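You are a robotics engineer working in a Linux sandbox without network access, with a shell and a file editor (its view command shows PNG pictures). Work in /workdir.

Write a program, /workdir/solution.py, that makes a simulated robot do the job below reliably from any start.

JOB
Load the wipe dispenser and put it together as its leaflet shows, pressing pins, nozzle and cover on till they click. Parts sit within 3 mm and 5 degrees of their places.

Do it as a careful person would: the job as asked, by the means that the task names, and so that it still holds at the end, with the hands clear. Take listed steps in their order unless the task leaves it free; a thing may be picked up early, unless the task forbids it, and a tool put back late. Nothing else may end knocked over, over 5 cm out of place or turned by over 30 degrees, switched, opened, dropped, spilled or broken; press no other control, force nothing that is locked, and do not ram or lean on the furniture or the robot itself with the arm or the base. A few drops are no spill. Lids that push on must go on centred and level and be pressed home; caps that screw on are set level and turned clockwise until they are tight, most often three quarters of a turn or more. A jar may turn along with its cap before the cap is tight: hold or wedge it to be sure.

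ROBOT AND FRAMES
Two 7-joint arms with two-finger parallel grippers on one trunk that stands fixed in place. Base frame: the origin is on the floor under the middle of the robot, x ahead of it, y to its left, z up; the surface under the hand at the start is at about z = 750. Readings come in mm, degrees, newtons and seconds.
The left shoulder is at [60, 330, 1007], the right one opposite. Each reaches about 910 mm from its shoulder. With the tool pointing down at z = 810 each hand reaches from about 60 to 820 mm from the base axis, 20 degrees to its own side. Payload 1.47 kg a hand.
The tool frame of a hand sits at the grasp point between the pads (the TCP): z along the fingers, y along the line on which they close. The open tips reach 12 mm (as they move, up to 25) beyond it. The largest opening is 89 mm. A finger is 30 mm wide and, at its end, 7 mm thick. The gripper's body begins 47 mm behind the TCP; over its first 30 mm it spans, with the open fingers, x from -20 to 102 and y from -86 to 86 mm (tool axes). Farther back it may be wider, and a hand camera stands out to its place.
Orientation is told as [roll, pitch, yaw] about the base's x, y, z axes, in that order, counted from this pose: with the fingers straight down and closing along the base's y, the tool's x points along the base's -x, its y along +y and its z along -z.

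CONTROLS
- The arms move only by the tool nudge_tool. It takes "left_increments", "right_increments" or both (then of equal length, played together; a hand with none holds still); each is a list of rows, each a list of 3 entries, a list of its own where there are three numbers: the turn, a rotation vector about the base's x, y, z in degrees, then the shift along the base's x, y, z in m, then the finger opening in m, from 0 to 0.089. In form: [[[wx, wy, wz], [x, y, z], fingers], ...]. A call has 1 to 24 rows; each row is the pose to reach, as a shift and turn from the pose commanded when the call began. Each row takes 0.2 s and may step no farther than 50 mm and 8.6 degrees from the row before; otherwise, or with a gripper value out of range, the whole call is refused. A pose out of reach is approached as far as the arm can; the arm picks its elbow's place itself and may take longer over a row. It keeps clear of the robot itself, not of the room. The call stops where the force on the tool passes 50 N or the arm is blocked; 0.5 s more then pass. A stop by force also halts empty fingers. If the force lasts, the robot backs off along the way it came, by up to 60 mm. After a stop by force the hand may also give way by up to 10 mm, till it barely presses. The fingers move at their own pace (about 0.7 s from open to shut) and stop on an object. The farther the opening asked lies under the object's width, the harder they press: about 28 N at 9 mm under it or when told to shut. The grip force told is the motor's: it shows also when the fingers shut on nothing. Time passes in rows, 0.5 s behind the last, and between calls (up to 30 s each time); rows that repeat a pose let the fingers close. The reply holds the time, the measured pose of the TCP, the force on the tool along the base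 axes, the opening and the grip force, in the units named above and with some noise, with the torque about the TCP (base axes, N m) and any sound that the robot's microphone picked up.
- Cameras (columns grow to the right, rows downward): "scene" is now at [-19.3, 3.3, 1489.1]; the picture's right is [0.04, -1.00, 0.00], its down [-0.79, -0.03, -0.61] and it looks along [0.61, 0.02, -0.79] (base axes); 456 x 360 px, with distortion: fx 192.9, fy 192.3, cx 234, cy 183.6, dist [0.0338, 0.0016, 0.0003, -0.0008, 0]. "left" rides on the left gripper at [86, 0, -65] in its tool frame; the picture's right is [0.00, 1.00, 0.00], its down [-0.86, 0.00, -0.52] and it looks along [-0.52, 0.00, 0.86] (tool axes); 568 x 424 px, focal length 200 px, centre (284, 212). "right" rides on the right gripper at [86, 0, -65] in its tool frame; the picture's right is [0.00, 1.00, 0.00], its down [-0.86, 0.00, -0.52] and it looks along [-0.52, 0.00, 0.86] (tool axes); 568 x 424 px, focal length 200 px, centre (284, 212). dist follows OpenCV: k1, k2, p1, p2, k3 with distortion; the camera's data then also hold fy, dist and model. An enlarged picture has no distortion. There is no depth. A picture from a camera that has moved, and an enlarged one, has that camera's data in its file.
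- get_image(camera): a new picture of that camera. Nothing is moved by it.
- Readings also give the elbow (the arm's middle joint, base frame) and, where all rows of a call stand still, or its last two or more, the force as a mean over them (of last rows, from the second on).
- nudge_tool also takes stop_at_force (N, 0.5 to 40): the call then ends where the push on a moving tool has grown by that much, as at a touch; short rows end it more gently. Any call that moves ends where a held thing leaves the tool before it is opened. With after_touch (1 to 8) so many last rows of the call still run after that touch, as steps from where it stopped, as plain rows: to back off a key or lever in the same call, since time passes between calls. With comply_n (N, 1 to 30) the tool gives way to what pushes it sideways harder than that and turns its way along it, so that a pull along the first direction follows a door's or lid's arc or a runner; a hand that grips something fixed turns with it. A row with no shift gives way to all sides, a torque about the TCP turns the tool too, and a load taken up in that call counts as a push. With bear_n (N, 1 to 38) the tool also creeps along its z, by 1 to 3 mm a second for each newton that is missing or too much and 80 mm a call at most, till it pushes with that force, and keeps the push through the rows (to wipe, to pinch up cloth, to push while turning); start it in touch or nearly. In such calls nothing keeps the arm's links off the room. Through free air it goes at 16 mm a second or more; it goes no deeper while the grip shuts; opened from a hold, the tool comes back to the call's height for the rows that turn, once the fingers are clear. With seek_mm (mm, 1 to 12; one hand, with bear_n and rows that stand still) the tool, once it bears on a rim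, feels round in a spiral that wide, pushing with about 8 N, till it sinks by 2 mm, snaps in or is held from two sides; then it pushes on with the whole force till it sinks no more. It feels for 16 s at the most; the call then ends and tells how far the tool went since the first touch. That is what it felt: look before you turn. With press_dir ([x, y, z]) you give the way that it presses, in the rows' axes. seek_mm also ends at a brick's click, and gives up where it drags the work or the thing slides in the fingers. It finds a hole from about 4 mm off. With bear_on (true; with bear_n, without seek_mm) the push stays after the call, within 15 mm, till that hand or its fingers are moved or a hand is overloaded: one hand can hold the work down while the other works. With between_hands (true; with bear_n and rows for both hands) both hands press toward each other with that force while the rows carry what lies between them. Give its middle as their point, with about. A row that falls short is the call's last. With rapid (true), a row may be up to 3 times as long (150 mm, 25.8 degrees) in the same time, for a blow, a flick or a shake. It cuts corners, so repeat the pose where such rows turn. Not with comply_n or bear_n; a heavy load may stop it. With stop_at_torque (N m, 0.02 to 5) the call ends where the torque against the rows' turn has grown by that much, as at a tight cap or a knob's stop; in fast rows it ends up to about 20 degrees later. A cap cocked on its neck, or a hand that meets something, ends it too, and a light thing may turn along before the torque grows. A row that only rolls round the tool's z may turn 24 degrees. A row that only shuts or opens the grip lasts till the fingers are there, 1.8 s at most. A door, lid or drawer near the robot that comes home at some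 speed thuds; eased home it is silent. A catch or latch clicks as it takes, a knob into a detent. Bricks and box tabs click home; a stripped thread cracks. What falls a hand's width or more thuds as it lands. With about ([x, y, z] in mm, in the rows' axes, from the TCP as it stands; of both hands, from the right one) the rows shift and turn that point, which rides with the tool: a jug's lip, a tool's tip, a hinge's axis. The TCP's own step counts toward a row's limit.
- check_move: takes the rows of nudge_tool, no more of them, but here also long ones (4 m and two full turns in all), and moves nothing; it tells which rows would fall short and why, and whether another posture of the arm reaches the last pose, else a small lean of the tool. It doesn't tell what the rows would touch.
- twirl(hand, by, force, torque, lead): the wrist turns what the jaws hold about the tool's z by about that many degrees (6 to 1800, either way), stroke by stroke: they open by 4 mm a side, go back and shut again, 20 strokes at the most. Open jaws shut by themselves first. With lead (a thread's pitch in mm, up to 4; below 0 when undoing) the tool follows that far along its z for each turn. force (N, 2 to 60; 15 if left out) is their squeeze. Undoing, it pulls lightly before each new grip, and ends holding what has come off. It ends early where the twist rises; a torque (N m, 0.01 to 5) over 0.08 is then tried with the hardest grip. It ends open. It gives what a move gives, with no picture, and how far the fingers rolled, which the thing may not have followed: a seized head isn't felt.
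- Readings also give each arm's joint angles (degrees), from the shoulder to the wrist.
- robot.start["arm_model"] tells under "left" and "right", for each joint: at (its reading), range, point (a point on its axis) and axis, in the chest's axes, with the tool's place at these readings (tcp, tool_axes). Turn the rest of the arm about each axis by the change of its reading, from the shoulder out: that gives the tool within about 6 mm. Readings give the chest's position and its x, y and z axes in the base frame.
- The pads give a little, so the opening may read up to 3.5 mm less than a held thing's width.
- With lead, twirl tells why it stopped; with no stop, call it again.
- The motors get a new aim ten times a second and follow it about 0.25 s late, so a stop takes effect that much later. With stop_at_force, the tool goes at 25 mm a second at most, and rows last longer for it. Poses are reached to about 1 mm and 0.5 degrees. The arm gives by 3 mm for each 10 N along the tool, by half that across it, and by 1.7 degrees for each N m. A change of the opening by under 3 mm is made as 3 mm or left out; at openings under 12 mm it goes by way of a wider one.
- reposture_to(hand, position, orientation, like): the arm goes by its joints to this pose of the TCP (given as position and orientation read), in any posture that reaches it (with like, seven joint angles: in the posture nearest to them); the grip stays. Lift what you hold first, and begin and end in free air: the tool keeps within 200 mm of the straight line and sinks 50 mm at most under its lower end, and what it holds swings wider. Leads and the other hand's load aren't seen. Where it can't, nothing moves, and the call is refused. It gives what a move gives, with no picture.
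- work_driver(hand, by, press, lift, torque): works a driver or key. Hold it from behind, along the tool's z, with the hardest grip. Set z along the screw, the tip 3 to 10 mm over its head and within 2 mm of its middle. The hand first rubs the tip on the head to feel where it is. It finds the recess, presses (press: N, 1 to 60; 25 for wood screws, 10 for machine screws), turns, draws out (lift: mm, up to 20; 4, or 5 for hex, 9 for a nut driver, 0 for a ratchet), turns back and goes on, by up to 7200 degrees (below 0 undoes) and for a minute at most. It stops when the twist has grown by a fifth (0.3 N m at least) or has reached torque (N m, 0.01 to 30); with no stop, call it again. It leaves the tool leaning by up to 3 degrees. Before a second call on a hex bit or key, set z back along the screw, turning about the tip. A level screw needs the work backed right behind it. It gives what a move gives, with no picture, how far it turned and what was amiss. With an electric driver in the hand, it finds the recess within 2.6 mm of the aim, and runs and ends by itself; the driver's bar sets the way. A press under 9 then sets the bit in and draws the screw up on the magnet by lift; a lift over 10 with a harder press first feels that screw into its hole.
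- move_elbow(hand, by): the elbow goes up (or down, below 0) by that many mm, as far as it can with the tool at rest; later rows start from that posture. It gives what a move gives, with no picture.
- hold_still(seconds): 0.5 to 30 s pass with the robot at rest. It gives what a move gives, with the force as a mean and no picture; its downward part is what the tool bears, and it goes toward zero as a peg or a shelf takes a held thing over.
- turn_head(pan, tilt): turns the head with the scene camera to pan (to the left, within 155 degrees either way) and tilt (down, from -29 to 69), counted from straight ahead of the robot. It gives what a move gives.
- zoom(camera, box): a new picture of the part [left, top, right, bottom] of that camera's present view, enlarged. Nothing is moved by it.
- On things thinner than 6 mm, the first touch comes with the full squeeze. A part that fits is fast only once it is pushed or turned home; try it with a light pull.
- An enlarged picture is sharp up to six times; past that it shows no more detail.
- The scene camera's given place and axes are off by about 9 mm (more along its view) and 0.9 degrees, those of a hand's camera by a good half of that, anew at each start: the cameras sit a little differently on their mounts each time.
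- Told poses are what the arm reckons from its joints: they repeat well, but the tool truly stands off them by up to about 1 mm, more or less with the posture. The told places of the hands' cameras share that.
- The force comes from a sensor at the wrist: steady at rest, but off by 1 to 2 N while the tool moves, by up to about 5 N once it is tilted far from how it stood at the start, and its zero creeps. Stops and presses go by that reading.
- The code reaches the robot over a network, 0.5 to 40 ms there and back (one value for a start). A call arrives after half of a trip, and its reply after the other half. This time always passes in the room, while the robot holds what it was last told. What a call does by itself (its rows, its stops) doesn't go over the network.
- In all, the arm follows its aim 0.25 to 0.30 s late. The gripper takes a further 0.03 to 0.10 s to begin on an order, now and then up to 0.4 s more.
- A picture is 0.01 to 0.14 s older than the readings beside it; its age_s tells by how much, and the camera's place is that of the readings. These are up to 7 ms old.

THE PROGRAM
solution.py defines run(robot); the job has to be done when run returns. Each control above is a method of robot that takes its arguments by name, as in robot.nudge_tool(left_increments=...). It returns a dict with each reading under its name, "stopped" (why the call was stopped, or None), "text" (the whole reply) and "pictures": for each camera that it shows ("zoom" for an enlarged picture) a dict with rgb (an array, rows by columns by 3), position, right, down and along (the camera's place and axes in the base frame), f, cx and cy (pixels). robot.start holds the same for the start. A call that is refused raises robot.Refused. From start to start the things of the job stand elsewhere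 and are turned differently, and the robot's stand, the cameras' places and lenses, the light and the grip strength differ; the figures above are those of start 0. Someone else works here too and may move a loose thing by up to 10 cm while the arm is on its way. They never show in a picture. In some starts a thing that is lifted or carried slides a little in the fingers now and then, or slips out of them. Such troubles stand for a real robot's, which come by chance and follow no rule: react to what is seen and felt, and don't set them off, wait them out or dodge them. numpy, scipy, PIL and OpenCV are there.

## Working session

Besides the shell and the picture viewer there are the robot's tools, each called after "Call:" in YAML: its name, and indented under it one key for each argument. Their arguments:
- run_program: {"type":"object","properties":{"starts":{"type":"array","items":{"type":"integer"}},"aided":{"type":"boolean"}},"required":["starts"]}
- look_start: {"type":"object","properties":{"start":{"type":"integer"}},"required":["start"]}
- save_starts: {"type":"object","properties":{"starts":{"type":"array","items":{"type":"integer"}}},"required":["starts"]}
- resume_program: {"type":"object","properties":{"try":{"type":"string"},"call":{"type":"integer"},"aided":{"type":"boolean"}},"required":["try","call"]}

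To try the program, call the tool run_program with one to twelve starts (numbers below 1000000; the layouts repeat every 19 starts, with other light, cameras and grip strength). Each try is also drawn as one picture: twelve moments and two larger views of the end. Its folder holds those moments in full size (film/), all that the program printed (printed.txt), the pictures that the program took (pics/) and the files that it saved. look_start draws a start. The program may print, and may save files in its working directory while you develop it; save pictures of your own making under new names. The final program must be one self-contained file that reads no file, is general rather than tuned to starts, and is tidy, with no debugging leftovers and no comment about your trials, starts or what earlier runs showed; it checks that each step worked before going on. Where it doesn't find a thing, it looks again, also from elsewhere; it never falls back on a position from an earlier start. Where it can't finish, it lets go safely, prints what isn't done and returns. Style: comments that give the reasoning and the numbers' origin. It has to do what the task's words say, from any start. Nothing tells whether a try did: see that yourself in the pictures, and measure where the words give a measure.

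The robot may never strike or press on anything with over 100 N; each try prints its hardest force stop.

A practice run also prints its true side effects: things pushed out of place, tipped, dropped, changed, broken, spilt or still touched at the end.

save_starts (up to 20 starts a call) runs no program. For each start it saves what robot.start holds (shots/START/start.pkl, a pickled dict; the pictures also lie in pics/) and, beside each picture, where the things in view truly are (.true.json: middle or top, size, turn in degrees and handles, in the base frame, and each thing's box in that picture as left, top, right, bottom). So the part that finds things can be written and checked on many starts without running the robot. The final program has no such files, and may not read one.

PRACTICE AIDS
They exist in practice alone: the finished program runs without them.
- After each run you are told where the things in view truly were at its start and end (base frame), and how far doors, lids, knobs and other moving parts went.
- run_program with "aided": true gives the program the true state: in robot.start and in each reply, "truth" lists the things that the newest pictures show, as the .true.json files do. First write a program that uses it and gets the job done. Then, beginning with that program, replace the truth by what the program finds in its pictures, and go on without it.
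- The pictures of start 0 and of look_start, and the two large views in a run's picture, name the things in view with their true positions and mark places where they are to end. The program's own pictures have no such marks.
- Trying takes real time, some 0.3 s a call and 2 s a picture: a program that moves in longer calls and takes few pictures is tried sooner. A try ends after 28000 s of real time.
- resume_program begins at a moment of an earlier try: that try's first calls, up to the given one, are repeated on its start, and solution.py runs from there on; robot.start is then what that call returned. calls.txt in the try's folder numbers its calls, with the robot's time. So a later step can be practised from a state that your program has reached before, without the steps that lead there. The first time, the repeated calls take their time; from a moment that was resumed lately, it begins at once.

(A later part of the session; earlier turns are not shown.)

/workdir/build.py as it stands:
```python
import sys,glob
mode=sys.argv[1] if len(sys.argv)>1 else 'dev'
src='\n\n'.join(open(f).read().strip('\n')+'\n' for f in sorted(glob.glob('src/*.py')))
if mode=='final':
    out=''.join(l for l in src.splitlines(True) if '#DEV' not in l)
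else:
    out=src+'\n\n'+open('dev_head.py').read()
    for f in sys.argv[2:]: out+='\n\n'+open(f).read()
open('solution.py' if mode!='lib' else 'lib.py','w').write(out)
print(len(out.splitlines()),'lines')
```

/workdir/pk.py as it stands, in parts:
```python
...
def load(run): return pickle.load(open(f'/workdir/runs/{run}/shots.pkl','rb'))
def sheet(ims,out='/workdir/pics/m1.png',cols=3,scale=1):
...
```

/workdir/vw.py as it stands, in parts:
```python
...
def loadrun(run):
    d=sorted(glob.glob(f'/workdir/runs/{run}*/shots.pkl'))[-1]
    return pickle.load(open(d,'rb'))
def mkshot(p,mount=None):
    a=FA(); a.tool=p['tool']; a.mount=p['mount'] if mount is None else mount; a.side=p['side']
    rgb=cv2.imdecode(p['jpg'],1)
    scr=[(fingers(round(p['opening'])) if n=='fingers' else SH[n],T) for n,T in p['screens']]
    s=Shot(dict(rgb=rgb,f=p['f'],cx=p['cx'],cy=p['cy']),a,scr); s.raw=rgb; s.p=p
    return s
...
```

```bash
cd /workdir; cat src/d_arm.py src/e_scene.py; cat x_survey.py vw.py
```

```text
# ---------------------------------------------------------------- arms

class Chain:
    """An arm's joints, for planning. The third joint stays at 0, which keeps the elbow up."""

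    EASY = np.array([20.0, 10, 0, 100, 0, 70, 0])
    # Inside these the arm is neither stretched nor folded, and the wrist is not straight.
    # Near the last joint's end (175) the robot would swing its elbow far out instead.
    LOW = np.array([-100, -100, -100, 35, -100, 15, -158])
    HIGH = np.array([100, 100, 100, 166, 100, 160, 158])

    def __init__(self, start, side):
        model = start['arm_model'][side]
        chest, self.tool = np.eye(4), np.eye(4)
        chest[:3] = np.transpose([*start['chest axes'], start['chest position']])
        self.tool[:3] = np.transpose([*model['tool_axes'], model['tcp']])
        self.tool = chest @ self.tool
        self.at, self.points = np.array(model['at']), apply(chest, model['point'])
        self.axes = np.array(model['axis']) @ chest[:3, :3].T
        self.axes /= np.linalg.norm(self.axes, axis=1, keepdims=True)
        self.skew = np.array([np.cross(np.eye(3), axis) for axis in self.axes])
        self.shoulder = self.points[0]

    def place(self, joints):
        """The tool's pose, and a point on each joint's axis with its direction."""
        a = np.radians(joints - self.at)[:, None, None]
        steps = np.tile(np.eye(4), (7, 1, 1))
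        steps[:, :3, :3] += np.sin(a) * self.skew + (1 - np.cos(a)) * self.skew @ self.skew
        steps[:, :3, 3] = self.points - np.einsum('ijk,ik->ij', steps[:, :3, :3], self.points)
        frames = np.array(list(itertools.accumulate(steps, np.matmul)))
        turned = [np.einsum('ijk,ik->ij', frames[:, :3, :3], v) for v in (self.points, self.axes)]
        return frames[-1] @ self.tool, turned[0] + frames[:, :3, 3], turned[1]

    def solve(self, T, near=None):
        """The joints that give the tool pose T, by damped Newton steps; None if there are none."""
        joints = self.EASY.copy() if near is None else np.array(near, float)
        joints[2], free = 0, [0, 1, 3, 4, 5, 6]
        if near is None:  # face the target, and roll the tool about right
            tool, _, axes = self.place(joints)
            joints[0] += axes[0, 2] * (heading(T[:3, 3] - self.shoulder)
                                       - heading(tool[:3, 3] - self.shoulder))
            tool, _, axes = self.place(joints)
            joints[6] = offset(tool, T)[1] @ axes[6]
        for _ in range(25):
            tool, points, axes = self.place(joints)
            shift, turn = offset(tool, T)
            if norm(shift) < 0.2 and norm(turn) < 0.1:
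                return (joints + 180) % 360 - 180 if near is None else joints
            J = np.vstack([np.cross(axes, tool[:3, 3] - points).T / 300, axes.T])[:, free]
            error = np.r_[np.degrees(shift / 300), turn]
            step = np.linalg.solve(J.T @ J + 1e-4 * np.eye(6), J.T @ error)
            joints[free] += step * min(1, 25 / np.abs(step).max())
        return None

    def ease(self, joints):
        """Degrees that the joints stay inside their comfortable range; below 0 outside it."""
        return -1.0 if joints is None else np.minimum(joints - self.LOW, self.HIGH - joints).min()

    def links(self, joints):
        """Points along the forearm and the wrist."""
        points = self.place(joints)[1]
        return np.vstack([np.linspace(points[3], points[4], 7), np.linspace(points[4], points[6], 3)])


def line(A, B, step=40.0):
    """Poses from A (left out) to B, within a row's limits of 50 mm and 8.6 degrees."""
    shift, turn = offset(A, B)
    n = int(np.ceil(max(norm(shift) / step, norm(turn) / 8, 0.01)))
    return [moved(A, shift * k / n, turn * k / n) for k in range(1, n + 1)]


class Arm:
    """Moves, readings and pictures of one arm. `aim` follows the pose that is commanded."""

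    def __init__(self, robot, side):
        self.robot, self.side = robot, side
        self.chain = Chain(robot.start, side)
        self.focal = robot.start['pictures'][side]['f']
        self.mount = MOUNT
        self.held = None  # the part between the fingers
        self.note(robot.start)
        self.aim, self.order = self.tool, min(self.opening, 89)

    def note(self, reply):
        def reading(name):
            return reply.get(f'{self.side}_{name}')

        self.tool = pose(reading('position'), *reading('orientation')) @ DOWN
        self.force = np.array(reading('mean force') or reading('wrist_force'))
        self.opening, self.squeeze = reading('grip_width'), reading('gripper_force')
        self.joints = np.array(reading('joint angles'))
        self.stopped, self.text = reply['stopped'], reply['text']

    def play(self, poses, **options):
        """Moves through the poses. Returns False if the robot stopped on the way."""
        for first in range(0, len(poses), 22):  # 22 rows of 8 degrees stay under half a turn
            batch = poses[first:first + 22]
            rows = [[turn.tolist(), (shift / 1000).tolist(), self.order / 1000]
                    for shift, turn in (offset(self.aim, T) for T in batch)]
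            self.note(self.robot.nudge_tool(**{f'{self.side}_increments': rows}, **options))
            self.aim = self.tool if self.stopped else batch[-1]
            trace(self, len(rows), options)  #DEV
            if self.stopped:
                return False
        return True

    def follow(self, poses):
        """Moves through free air and comes to rest at the last pose."""
        if not self.play(poses + [poses[-1]] * 2):
            raise Retry(f'the {self.side} arm was stopped: {self.stopped}')
        # After a stop the commanded pose is known only to half a millimetre. Each move ends
        # with a scatter of that size, so a third of what is missing is put down to the aim.
        shift, turn = offset(self.aim, self.tool)
        if norm(shift) > 4 or norm(turn) > 2.5:
            self.aim = self.tool
            raise Retry(f'the {self.side} arm fell short by {norm(shift):.0f} mm')
        self.aim = moved(self.aim, shift / 3, turn / 3)

    def glide(self, target, step=40.0):
        self.follow(line(self.aim, target, step))

    def align(self, target, within):
        """Glides to target, and comes in anew while the tool ends more than `within` mm aside.

        The joints ignore very small steps, hence the detour."""
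        self.glide(target)
        for _ in range(4):
            if norm(offset(self.tool, target)[0][:2]) <= within:
                break
            self.follow([moved(target, (1.5, 1.5, 1.5), (0.8, 0.8, 0.8))] * 2 + [target])

    def feel(self, shift, step, force=3.0):
        """Moves by shift in rows of `step` mm till something pushes back. True at a touch.

        The robot stops 0.25 s late and the arm is as stiff as 3 N/mm, so rows of 2 mm
        (10 mm/s) add some 7 N to the force."""
        return not self.play(line(self.aim, moved(self.aim, shift), step), stop_at_force=force)

    def grip(self, opening):
        self.order = float(np.clip(opening, 0, 89))
        self.play([self.aim] * 4)

    def reposture(self, target):
        """Goes to target by the joints, into the posture that the planning assumes."""
        told = Rotation.from_matrix((target @ DOWN)[:3, :3]).as_euler('xyz', degrees=True)
        self.note(self.robot.reposture_to(
            hand=self.side, position=target[:3, 3].tolist(), orientation=told.tolist(),
            like=self.chain.solve(target).tolist()))
        self.aim = self.tool if self.stopped else target
        trace(self, 0, 'reposture')  #DEV

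    def solids(self):
        return [(fingers(round(self.opening)), self.tool), (PALM, self.tool)]

    def look(self, points=None, screens=()):
        """A picture, enlarged to just hold the points; six times is as sharp as it gets."""
        corner, size = np.zeros(2), PICTURE.astype(float)
        if points is not None:
            local = apply(inverse(self.tool @ self.mount), points)
            uv = PICTURE / 2 + self.focal * local[:, :2] / np.maximum(local[:, 2:], 1)
            low, high = np.clip([uv.min(0), uv.max(0)], 0, PICTURE)
            size = PICTURE * np.clip(max((high - low) / PICTURE), 1 / 6, 1)
            corner = np.clip((low + high - size) / 2, 0, PICTURE - size)
        reply = self.robot.zoom(camera=self.side, box=[*corner.tolist(), *(corner + size).tolist()])
        shot = Shot(reply['pictures']['zoom'], self, [self.solids()[0], *screens])
        keep(shot, reply)  #DEV
        return shot
# ---------------------------------------------------------------- the scene and free ways

class Part:
    """A part of the kit. Its pose is told in the frame of its holder: the case once it is
    set in, an arm while it is carried, and the base frame (no holder) while it lies loose."""

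    def __init__(self, shape, T):
        self.shape, self.local, self.holder = shape, T, None

    @property
    def pose(self):
        if self.holder is None:
            return self.local
        return (self.holder.tool if isinstance(self.holder, Arm) else self.holder.pose) @ self.local

    def put(self, T, holder=None):
        self.holder, self.local = holder, np.eye(4)
        self.local = inverse(self.pose) @ T

    @property
    def middle(self):
        return apply(self.pose, self.shape.middle)


def gap(points, solids, most):
    """The least distance from the points to the solids, up to `most`."""
    low, high = points.min(0) - most, points.max(0) + most
    for shape, T in solids:
        middle = apply(T, shape.middle)
        if norm(np.clip(middle, low, high) - middle) < shape.span:
            most = min(most, shape.distance(T, points).min())
    return most


AMPLE = 15.0  # a gap that needs no more care


class Scene:
    """What is known of the room, and the poses and ways that are free in it."""

    def __init__(self, arms):
        self.arms, self.board, self.parts = arms, None, []

    def loose(self, shape=None):
        return [p for p in self.parts if p.holder is None and p.shape is (shape or p.shape)]

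    def level(self, at):
        """The height of the board or table under a point."""
        inside = (np.abs(apply(inverse(self.board), at)[:2]) < BOARD.size[:2] / 2).all()
        return self.board[2, 3] - (0 if inside else BOARD_THICKNESS)

    def ground(self):
        if self.board is None:
            return [(TABLE, pose((0, 0, TABLE_TOP)))]
        return [(BOARD, self.board), (TABLE, raised(self.board, -BOARD_THICKNESS))]

    def things(self, but=()):
        """The parts that are not in a hand, and the fixtures on the board."""
        solids = [(p.shape, p.pose) for p in self.parts
                  if p not in but and not isinstance(p.holder, Arm)]
        if self.board is not None:
            solids += [(RACK, self.board @ RACK_ON_BOARD), (STANDS, self.board)]
        return solids

    def walls(self, arm):
        """What stands around the board, and the robot's own shoulders and other hand."""
        solids = [(SHOULDER, pose(a.chain.shoulder)) for a in self.arms]
        solids += [s for a in self.arms if a is not arm for s in a.solids()]
        if self.board is not None:
            solids += [(LEAFLET, self.board @ LEAFLET_ON_BOARD), (CLUTTER, self.board)]
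        return solids

    def room(self, arm, T, joints, opening, but=(), load=None):
        """The free room around a hand at T, less what each of its parts should keep anyway.

        The fingers are modelled closely and may come nearer to the level ground than to
        things; palm and links (60 mm in radius) are known less well."""
        things, ground = self.things(but) + self.walls(arm), self.ground()
        tips = apply(T, finger_points(round(opening)))
        gaps = [gap(tips, things, AMPLE), gap(tips, ground, AMPLE) + 2.5,
                gap(apply(T, PALM_POINTS), things + ground, AMPLE + 5) - 5,
                gap(arm.chain.links(joints), things + ground, AMPLE + 65) - 65]
        if load is not None:
            gaps.append(gap(apply(T @ load.local, load.shape.skin), things + ground, AMPLE))
        return min(gaps)

    def room_at(self, arm, T):
        """The room for the arm as it is, with its load, at T; below 0 if T is hard to reach."""
        joints = arm.chain.solve(T)
        if arm.chain.ease(joints) < 0:
            return -1.0
        return self.room(arm, T, joints, arm.order, load=arm.held)

    def route(self, arm, target):
        """Poses that lead the arm to target: up and in as far as needed, across by the joints
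        (so the wrist turns the way that is open to it), and down. Low ways are tried first."""
        chain, ends = arm.chain, (arm.aim, target)
        joints = [chain.solve(arm.aim, arm.joints), chain.solve(target)]
        if joints[0] is None or joints[1] is None:
            raise Retry(f'no way for the {arm.side} arm')
        wanted = min(self.room(arm, T, q, arm.order, load=arm.held) for T, q in zip(ends, joints))
        best, most = None, min(wanted, 3) - 1.5
        for height, pull in ((0, 0), (130, 0), (170, 0), (170, 60), (220, 60), (220, 140),
                             (290, 140), (290, 220)):
            vias = []
            for T in ends:
                inward = (chain.shoulder - T[:3, 3]) * (1, 1, 0)
                inward *= np.clip(norm(inward) - 330, 0, pull) / norm(inward)
                vias.append(moved(T, inward + max(TABLE_TOP + height - T[2, 3], 0) * UP))
            q0, q1 = (chain.solve(T, q) for T, q in zip(vias, joints))
            if q0 is None or q1 is None:
                continue
            dense = [chain.place(q)[0] for q in np.linspace(q0, q1, 9)]
            n = max(len(line(a, b, 45 / 8)) for a, b in zip(dense, dense[1:]))
            n = max(n, *(int(np.ceil(norm(offset(a, b)[1]))) for a, b in zip(dense, dense[1:])))
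            way = [(T, joints[0]) for T in line(arm.aim, vias[0])]
            way += [(chain.place(q)[0], q) for q in np.linspace(q0, q1, n + 1)[1:-1]]
            way += [(T, joints[1]) for T in [vias[1], *line(vias[1], target)]]
            least = min(self.room(arm, T, q, arm.order, load=arm.held) for T, q in way)
            if least > most:
                best, most = [T for T, _ in way], least
            if least > wanted - 1:
                break
        if best is None:
            raise Retry(f'no free way for the {arm.side} arm')
        rows = []
        for a, b in zip([arm.aim, *best], best):
            rows += line(a, b, 48) if np.abs(a - b).max() > 0.01 else []
        return rows or [target]


def view_pose(point, distance, yaw, tilt):
    """The tool pose from which the camera sees point 12 degrees off the tool's axis, which is
    midway between the picture's edge and the fingers. At a tilt of 12 it looks straight down."""
    T = pose(pitch=tilt, yaw=yaw) @ DOWN
    T[:3, 3] = point - apply(T, MOUNT[:3, 3] + distance * pose(pitch=-12)[:3, 2])
    return T
def run(robot):
    try:
        arms=[Arm(robot,s) for s in('left','right')]; sc=Scene(arms)
        tr=robot.start['truth']; b=[t for t in tr if 'board' in t['name']][0]['centre']
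        sc.board=pose((b[0],b[1],762),yaw=-90); case=Part(CASE,sc.board@CASE_ON_BOARD); sc.parts.append(case)
        park={a:pose((350,s*350,1040),yaw=s*60)@DOWN for a,s in zip(arms,(1,-1))}
        for a in arms: a.reposture(park[a])
        for a,s in zip(arms,(1,-1)):
            views=[]; t=time.time()
            for yaw,tilts in ((25,(-25,-12,35)),(70,(-22,35,-10)),(110,(12,25,-10)),(150,(-22,40,28)),(195,(40,28,-10)),(235,(-22,35,12))):
                for tilt in tilts:
                    T=view_pose(case.middle,240,s*yaw,tilt)
                    if sc.room_at(a,T)>10: break
                else: log('no view',yaw); continue
                a.follow(sc.route(a,T))
                shot=a.look(apply(case.pose,CASE.middle+(CASE.corners-CASE.middle)*1.3))
                sight=shot.camera[:3,3]-case.middle; sight/=norm(sight)
                C,q=max((fit(CASE,moved(case.pose,d*sight),[shot],(30,30,30,1,1,5),shift=22,reach=4) for d in(0,-6,6,-12,12,-18,18)),key=lambda r:r[1]); mark(shot,CASE,C,q); log('case',yaw,tilt,C,q)
                if q>0.7: views.append((shot,C))
            C,scat=calibrate(a,views); log('CAL',C,scat,inverse(MOUNT)@a.mount,time.time()-t)
            c=apply(sc.board,(-s*200,-20,0))
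            for yaws in ((25,45),(100,120,140)):
              for yaw in yaws:
                T=view_pose(c,370,s*yaw,12)
                if sc.room_at(a,T)>10:
                    a.follow(sc.route(a,T)); sh=a.look(c+np.array([[x,y,0] for x in(-200,200) for y in(-250,250)])); mark(sh,BOARD,sc.board); break
            a.follow(sc.route(a,park[a]))
    except Exception: traceback.print_exc(file=LOG); print('CRASH')
    dump()
import sys,pickle,glob,importlib
from lib import *
import lib
from pk import sheet
SH={v.name:v for v in vars(lib).values() if isinstance(v,Shape)}
class FA: pass
def loadrun(run):
    d=sorted(glob.glob(f'/workdir/runs/{run}*/shots.pkl'))[-1]
    return pickle.load(open(d,'rb'))
def mkshot(p,mount=None):
    a=FA(); a.tool=p['tool']; a.mount=p['mount'] if mount is None else mount; a.side=p['side']
    rgb=cv2.imdecode(p['jpg'],1)
    scr=[(fingers(round(p['opening'])) if n=='fingers' else SH[n],T) for n,T in p['screens']]
    s=Shot(dict(rgb=rgb,f=p['f'],cx=p['cx'],cy=p['cy']),a,scr); s.raw=rgb; s.p=p
    return s
def draw(shot,items,others=(),label=''):
    im=(255*(shot.raw/255)**0.75).astype(np.uint8).copy()
    for sh,T in items:
        e=Edges(shot,sh,T,others)
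        if len(e.uv)==0: continue
        g,st=e.search(0.8); good=(np.abs(g)<np.maximum(0.4*e.scale,1))&(st>EDGE_MIN)
        for (u,v),g in zip(e.uv,good): cv2.circle(im,(int(u*16-8),int(v*16-8)),14,(0,255,0) if g else (255,0,0),-1,cv2.LINE_AA,4)
    cv2.putText(im,label,(3,18),0,0.6,(255,255,0),2)
    return im
if __name__=='__main__':
    D=loadrun(sys.argv[1])['shots']; sel=sys.argv[2]
    if sel.startswith('c'):
        a,b=map(int,sel[1:].split(':')); idx=[i for i,p in enumerate(D) if a<=p['call']<=b]
    else: idx=eval(f'list(range(len(D)))[{sel}]') if ':' in sel else eval(f'[{sel}]')
    ims=[]
    for i in idx:
        p=D[i]; s=mkshot(p); last={}
        for n,T,q in p['marks']: last[(n,tuple((T[:3,3]/15).round()))]=(n,T,q)
        ims.append(draw(s,[(SH[n],T) for n,T,q in last.values()],label='%d c%d %s %s'%(i,p['call'],p['side'][0],' '.join('%.2f'%q for _,_,q in last.values() if q is not None))))
    cols=int(sys.argv[3]) if len(sys.argv)>3 else 4
    sheet(ims,cols=min(cols,len(ims)),scale=float(sys.argv[4]) if len(sys.argv)>4 else 0.7)
```

```bash
cd /workdir; ls runs; ls shots/0 shots/0/pics; python3 - <<'E'
import json,glob
f=sorted(glob.glob('shots/0/pics/*scene*.true.json'))[0]
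d=json.load(open(f))
t=d if isinstance(d,list) else d
print(json.dumps(t)[:3500])
E
cat pk.py; tail -5 runs/013_start5/log.txt
```

```text
002_start1
003_start0
004_start0
005_start0
006_start0
007_start0
008_start0
009_start0
011_start2
012_start2
013_start11
013_start12
013_start14
013_start17
013_start18
013_start5
013_start8
013_start9
shots/0:
pics
start.pkl

shots/0/pics:
000_left.json
000_left.png
000_left.true.json
000_right.json
000_right.png
000_right.true.json
000_scene.json
000_scene.png
000_scene.true.json
{"time_s": 0.0, "things": [{"name": "moisture pad", "centre": [660.0, 225.0, 775.0], "size": [127.0, 57.0, 10.0], "yaw": -90.0, "tilt": 0, "foot_top_z": [770.0, 780.0], "box": [180, 154, 207, 164]}, {"name": "wipe refill", "centre": [567.0, 189.0, 770.0], "size": [124.0, 56.0, 16.0], "yaw": 68.0, "tilt": 0, "foot_top_z": [762.0, 778.0], "box": [183, 165, 212, 183]}, {"name": "wipe refill", "centre": [461.0, 248.0, 770.0], "size": [124.0, 56.0, 16.0], "yaw": 91.0, "tilt": 0, "foot_top_z": [762.0, 778.0], "box": [165, 185, 196, 198]}, {"name": "weight plate", "centre": [447.0, 62.0, 769.0], "size": [124.0, 56.0, 14.0], "yaw": -80.0, "tilt": 0, "foot_top_z": [762.0, 776.0], "box": [208, 190, 237, 203]}, {"name": "side window", "centre": [555.0, 376.0, 792.0], "size": [55.0, 4.0, 59.0], "yaw": 0.0, "tilt": 2, "foot_top_z": [762.0, 821.0], "box": [152, 163, 160, 180]}, {"name": "side window", "centre": [555.0, 336.0, 792.0], "size": [55.0, 4.0, 59.0], "yaw": 0.0, "tilt": 2, "foot_top_z": [762.0, 821.0], "box": [161, 163, 169, 180]}, {"name": "dispenser lid", "centre": [665.0, -280.0, 773.0], "size": [168.0, 84.0, 22.0], "yaw": 127.0, "tilt": 0, "foot_top_z": [762.0, 784.0], "box": [276, 151, 311, 175]}, {"name": "corner pin", "centre": [585.0, -122.0, 770.0],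 "size": [16.0, 16.0, 27.0], "yaw": 21.0, "tilt": 90, "foot_top_z": [762.0, 778.0]}, {"name": "corner pin", "centre": [492.0, -208.0, 770.0], "size": [16.0, 16.0, 27.0], "yaw": -105.0, "tilt": 90, "foot_top_z": [762.0, 778.0]}, {"name": "corner pin", "centre": [460.0, -155.0, 770.0], "size": [16.0, 16.0, 27.0], "yaw": 113.0, "tilt": 90, "foot_top_z": [762.0, 778.0]}, {"name": "corner pin", "centre": [485.0, -95.0, 770.0], "size": [16.0, 16.0, 27.0], "yaw": 27.0, "tilt": 90, "foot_top_z": [762.0, 778.0]}, {"name": "nozzle", "centre": [398.0, -121.0, 770.0], "size": [38.0, 38.0, 17.0], "yaw": 172.0, "tilt": 0, "foot_top_z": [762.0, 779.0], "box": [261, 202, 269, 211]}, {"name": "nozzle cover", "centre": [488.0, -286.0, 775.0], "size": [48.0, 48.0, 26.0], "yaw": -179.0, "tilt": 0, "foot_top_z": [762.0, 788.0], "box": [294, 186, 307, 196]}, {"name": "dispenser case", "centre": [600.0, 10.0, 798.0], "size": [168.0, 84.0, 72.0], "yaw": -90.0, "tilt": 0, "foot_top_z": [762.0, 834.0], "box": [217, 154, 254, 178]}, {"name": "dispenser parts board", "centre": [555.0, 10.0, 764.0], "size": [800.0, 320.0, 29.0], "yaw": -90.0, "tilt": 0, "foot_top_z": [750.0, 779.0], "box": [141, 152, 329, 212]}]}
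import pickle,cv2,numpy as np
def load(run): return pickle.load(open(f'/workdir/runs/{run}/shots.pkl','rb'))
def sheet(ims,out='/workdir/pics/m1.png',cols=3,scale=1):
    ims=[np.ascontiguousarray(i) for i in ims]
    h=max(i.shape[0] for i in ims); w=max(i.shape[1] for i in ims); res=[]
    for i in ims:
        c=np.zeros((h,w,3),np.uint8); c[:i.shape[0],:i.shape[1]]=i; res.append(c)
    while len(res)%cols: res.append(np.zeros((h,w,3),np.uint8))
    m=np.vstack([np.hstack(res[i:i+cols]) for i in range(0,len(res),cols)])
    if scale!=1: m=cv2.resize(m,None,fx=scale,fy=scale,interpolation=cv2.INTER_AREA if scale<1 else cv2.INTER_CUBIC)
    cv2.imwrite(out,m[...,::-1])
from scipy.spatial.transform import Rotation as Rot
R0=np.diag([-1.,1,-1])
def Rm(rpy): return Rot.from_euler('xyz',rpy,degrees=True).as_matrix()
def campose(p,cal=None):
    R=np.array([p['right'],p['down'],p['along']],float).T; t=np.array(p['position'],float)
    if cal is not None: t=t+R@cal[3:6]; R=R@Rot.from_rotvec(cal[:3]).as_matrix()
    return R,t
def proj(p,P,cal=None):
    R,t=campose(p,cal); d=(np.array(P,float)-t)@R
    f=p['f']*(1+(cal[6] if cal is not None and len(cal)>6 else 0))
    return d[...,:2]/d[...,2:]*f+[p['cx'],p['cy']]
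def rect(p,o,u,v,ur,vr,s,cal=None,grid=10,gam=0.7):
    U,V=np.meshgrid(np.arange(ur[0],ur[1],1/s),np.arange(vr[0],vr[1],1/s))
    P=np.array(o,float)+U[...,None]*np.array(u,float)+V[...,None]*np.array(v,float)
    uv=(proj(p,P,cal)-0.5).astype(np.float32)
    im=cv2.remap(p['rgb'],uv[...,0],uv[...,1],cv2.INTER_CUBIC)
    im=(255*(im/255.)**gam).astype(np.uint8)
    if grid:
        ov=im.copy()
        for a in np.arange(np.ceil(ur[0]/grid)*grid,ur[1],grid):
            x=int(round((a-ur[0])*s)); cv2.line(ov,(x,0),(x,im.shape[0]),(255,0,0) if a%(5*grid)==0 else (255,255,0),1)
        for a in np.arange(np.ceil(vr[0]/grid)*grid,vr[1],grid):
            y=int(round((a-vr[0])*s)); cv2.line(ov,(0,y),(im.shape[1],y),(255,0,0) if a%(5*grid)==0 else (255,255,0),1)
        im=cv2.addWeighted(im,0.7,ov,0.3,0)
        for a in np.arange(np.ceil(ur[0]/grid/2)*grid*2,ur[1],grid*2): cv2.putText(im,'%d'%a,(int((a-ur[0])*s)-8,10),0,0.35,(0,255,0),1)
        for a in np.arange(np.ceil(vr[0]/grid/2)*grid*2,vr[1],grid*2): cv2.putText(im,'%d'%a,(0,int((a-vr[0])*s)+4),0,0.35,(0,255,0),1)
    return im
  30 CAL [649.7 108.8 762.0 | 0.0 0.0 -90.3] 0.18 [-0.3 -0.4 1.7 | -0.4 0.1 0.2] 14.05
  31      . r 22  [634.8 -117.1 1024.0 | -4.8 3.7 -67.2] F [ 0.1  0.1 -0.3] w 88.8 0.0 q [10, 36, 16, 57, -6, 92, -90] 
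  32      . r 6  [634.9 -139.9 1050.5 | -0.1 11.9 -45.0] F [0.06 0.14 0.11] w 88.8 0.2 q [3, 37, 21, 53, -2, 97, -115] 
  34      . r 9  [572.0 -160.5 1050.2 | -0.1 12.2 -100.1] F [-0.15  0.63 -0.27] w 88.8 0.1 q [0, 8, 15, 96, 10, 72, -68] 
  36      . r 10  [350.3 -349.5 1039.7 | -0.1 0.2 -60.1] F [-0.65 -0.05 -0.24] w 88.8 0.2 q [-4, -37, 0, 138, 0, 80, -124] 
```

```bash
cd /workdir; python3 build.py lib; python3 - <<'E'
from vw import *
ims=[]
for r in ['013_start9','013_start14']:
    D=loadrun(r)['shots']
    for p in D:
        if any(m[0]=='board' for m in p['marks']):
            ims.append(mkshot(p).raw)
sheet(ims,cols=4,scale=0.8)
E
```

```text
855 lines
```

View /workdir/pics/m1.png

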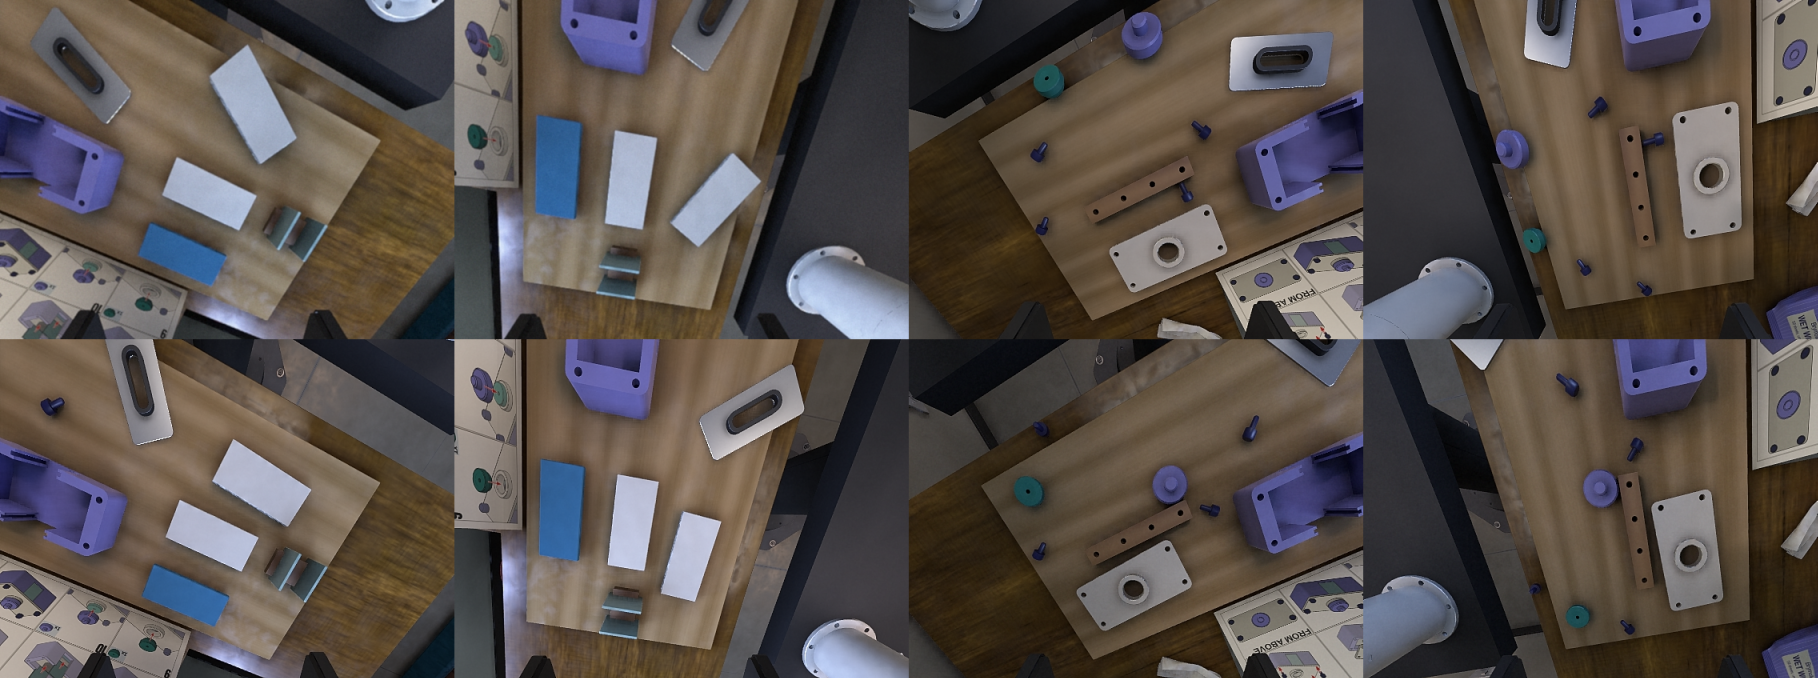

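```bash
cd /workdir; python3 - <<'E'
import json,glob
ab={'moisture pad':'pad','wipe refill':'ref','weight plate':'pl','dispenser lid':'lid','corner pin':'pin','nozzle':'noz','nozzle cover':'cov'}
for s in range(19):
    t=json.load(open(f'shots/{s}/pics/000_scene.true.json'))['things']
    b=[x for x in t if 'board' in x['name']][0]['centre']
    out=[]
    for x in t:
        if x['name'] in ab and x['name']!='moisture pad':
            c=x['centre']; n=ab[x['name']]
            e=f"{n}({c[0]-b[0]:.0f},{c[1]-b[1]:.0f}"
            if n in('ref','pl','lid'): e+=f",y{x['yaw']:.0f}"
            if (n=='pin' and x['tilt']!=90) or (n!='pin' and x['tilt']!=0): e+=f",T{x['tilt']}"
            if x['foot_top_z'][0]!=762: e+=f",z{x['foot_top_z'][0]:.0f}"
            out.append(e+')')
    print(s,b[:2],' '.join(out))
E
```

```text
0 [555.0, 10.0] ref(12,179,y68) ref(-94,238,y91) pl(-108,52,y-80) lid(110,-290,y127) pin(30,-132) pin(-63,-218) pin(-95,-165) pin(-70,-105) noz(-157,-131) cov(-67,-296)
1 [555.0, -40.0] ref(-122,189,y-85) ref(-105,333,y0) pl(-78,-6,y-122) lid(116,-296,y-123) pin(-95,102) pin(-113,-229) pin(28,-132) pin(-49,-384) noz(-152,-148) cov(-129,-351)
2 [455.0, 10.0] ref(-4,221,y-70) ref(-147,241,y-98) pl(-90,-216,y8) lid(124,-277,y-117) pin(-169,-139,T180,z750) pin(-58,-337,z760) pin(28,-387,z760) pin(24,-239,z760) noz(-169,128,T42,z744) cov(-136,-350)
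3 [455.0, -40.0] ref(-120,353,y40) ref(-110,170,y-14) pl(-111,-102,y24) lid(70,-202,y-95) pin(-110,13) pin(-160,-315) pin(-68,-193) pin(13,-368) noz(-134,-213) cov(-47,-365)
4 [455.0, -40.0] ref(19,174,y-93) ref(-82,204,y89) pl(-101,-54,y113) lid(95,-225,y-90) pin(-148,-189) pin(50,-336) pin(28,-113) pin(-100,-307) noz(-138,-252) cov(-124,-367)
5 [605.0, 110.0] ref(5,215,y-90) ref(-117,265,y6) pl(-72,80,y1) lid(95,-225,y-90) pin(-33,-208) pin(-145,-233) pin(-52,-173) pin(22,-335) noz(-83,-251) cov(-58,-317)
6 [555.0, -40.0] ref(5,215,y-90) ref(-104,115,y-158) pl(-118,-37,y-153) lid(94,-325,y178) pin(45,128) pin(-51,-156) pin(-118,-199) pin(-32,-332) noz(-150,-146) cov(-104,-317)
7 [455.0, 10.0] ref(23,168,y102) ref(-115,286,y66) pl(-102,31,y-132) lid(95,-225,y-90) pin(8,-382) pin(-120,-278) pin(-80,-99) pin(-140,-237) noz(-65,-178) cov(-51,-382)
8 [455.0, -40.0] ref(5,215,y-90) ref(-131,305,y68) pl(-164,-69,y88,T22,z750) lid(95,-225,y-90) pin(-32,44,z760) pin(-37,-195,z760) pin(-53,-267,z760) pin(-107,-143,z760) noz(-52,-104) cov(18,-362)
9 [405.0, 10.0] ref(5,215,y-90) ref(-118,222,y59) pl(-69,1,y-113) lid(95,-225,y-90) pin(-109,-326,z760) pin(-41,-117,z760) pin(25,-167,z760) pin(-21,-379,z759) noz(-173,-271,T30,z744) cov(-169,-143,T26,z748)
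10 [455.0, 10.0] ref(-92,205,y-5) ref(-104,323,y-97) pl(-84,-121,y-111) lid(104,-292,y-103) pin(8,-364) pin(-99,-375) pin(-85,-335) pin(-34,-310) noz(-170,135,T37,z746) cov(-151,-337)
11 [555.0, 60.0] ref(-113,329,y-124) ref(-82,177,y77) pl(-120,-93,y-18) lid(117,-309,y-128) pin(-50,1,z760) pin(-24,-115,z760) pin(-107,-21,z759) pin(-103,-361,z759) noz(55,-178) cov(-168,-347,T28,z747)
12 [555.0, 10.0] ref(-26,138,y9) ref(-104,248,y8) pl(-141,4,y-121) lid(114,-279,y167,T4,z753) pin(-53,-354) pin(-120,-154) pin(-150,-94) pin(-75,-217) noz(-65,-121) cov(-112,-318)
13 [605.0, 10.0] ref(5,215,y-90) ref(-87,194,y83) pl(-114,-72,y-74) lid(106,-307,y119) pin(-135,55) pin(-76,-285) pin(-124,-345) pin(-54,-232) noz(-64,44) cov(-17,-343)
14 [455.0, -40.0] ref(5,215,y-90) ref(-86,248,y85) pl(-126,56,y36) lid(67,-270,y93) pin(-60,-35) pin(-181,-284,T180,z750) pin(-46,-371) pin(8,-120) noz(-120,-337) cov(-44,-158)
15 [505.0, -40.0] ref(8,198,y71) ref(-113,223,y-95) pl(-87,30,y-24) lid(95,-225,y-90) pin(-101,-119) pin(-3,-375) pin(43,-358) pin(28,-126) noz(-52,-174) cov(-133,-317)
16 [405.0, 60.0] ref(5,188,y114) ref(-128,290,y52) pl(-136,10,y-71) lid(100,-308,y127) pin(-63,87) pin(-156,-119) pin(-9,-334) pin(25,-111) noz(-75,-139) cov(-125,-214)
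17 [505.0, 10.0] ref(5,215,y-90) ref(-81,176,y-108) pl(-128,-87,y-150) lid(115,-243,y6,T3,z753) pin(22,-377) pin(147,-9) pin(-108,54) pin(-117,15) noz(-156,-252) cov(-81,-315)
18 [555.0, -40.0] ref(-97,161,y61) ref(-94,320,y-114) pl(-133,-9,y124) lid(95,-225,y-90) pin(-45,-381) pin(-125,-102) pin(-48,-129) pin(-182,-340,z748) noz(-18,-340) cov(-107,-311)
```

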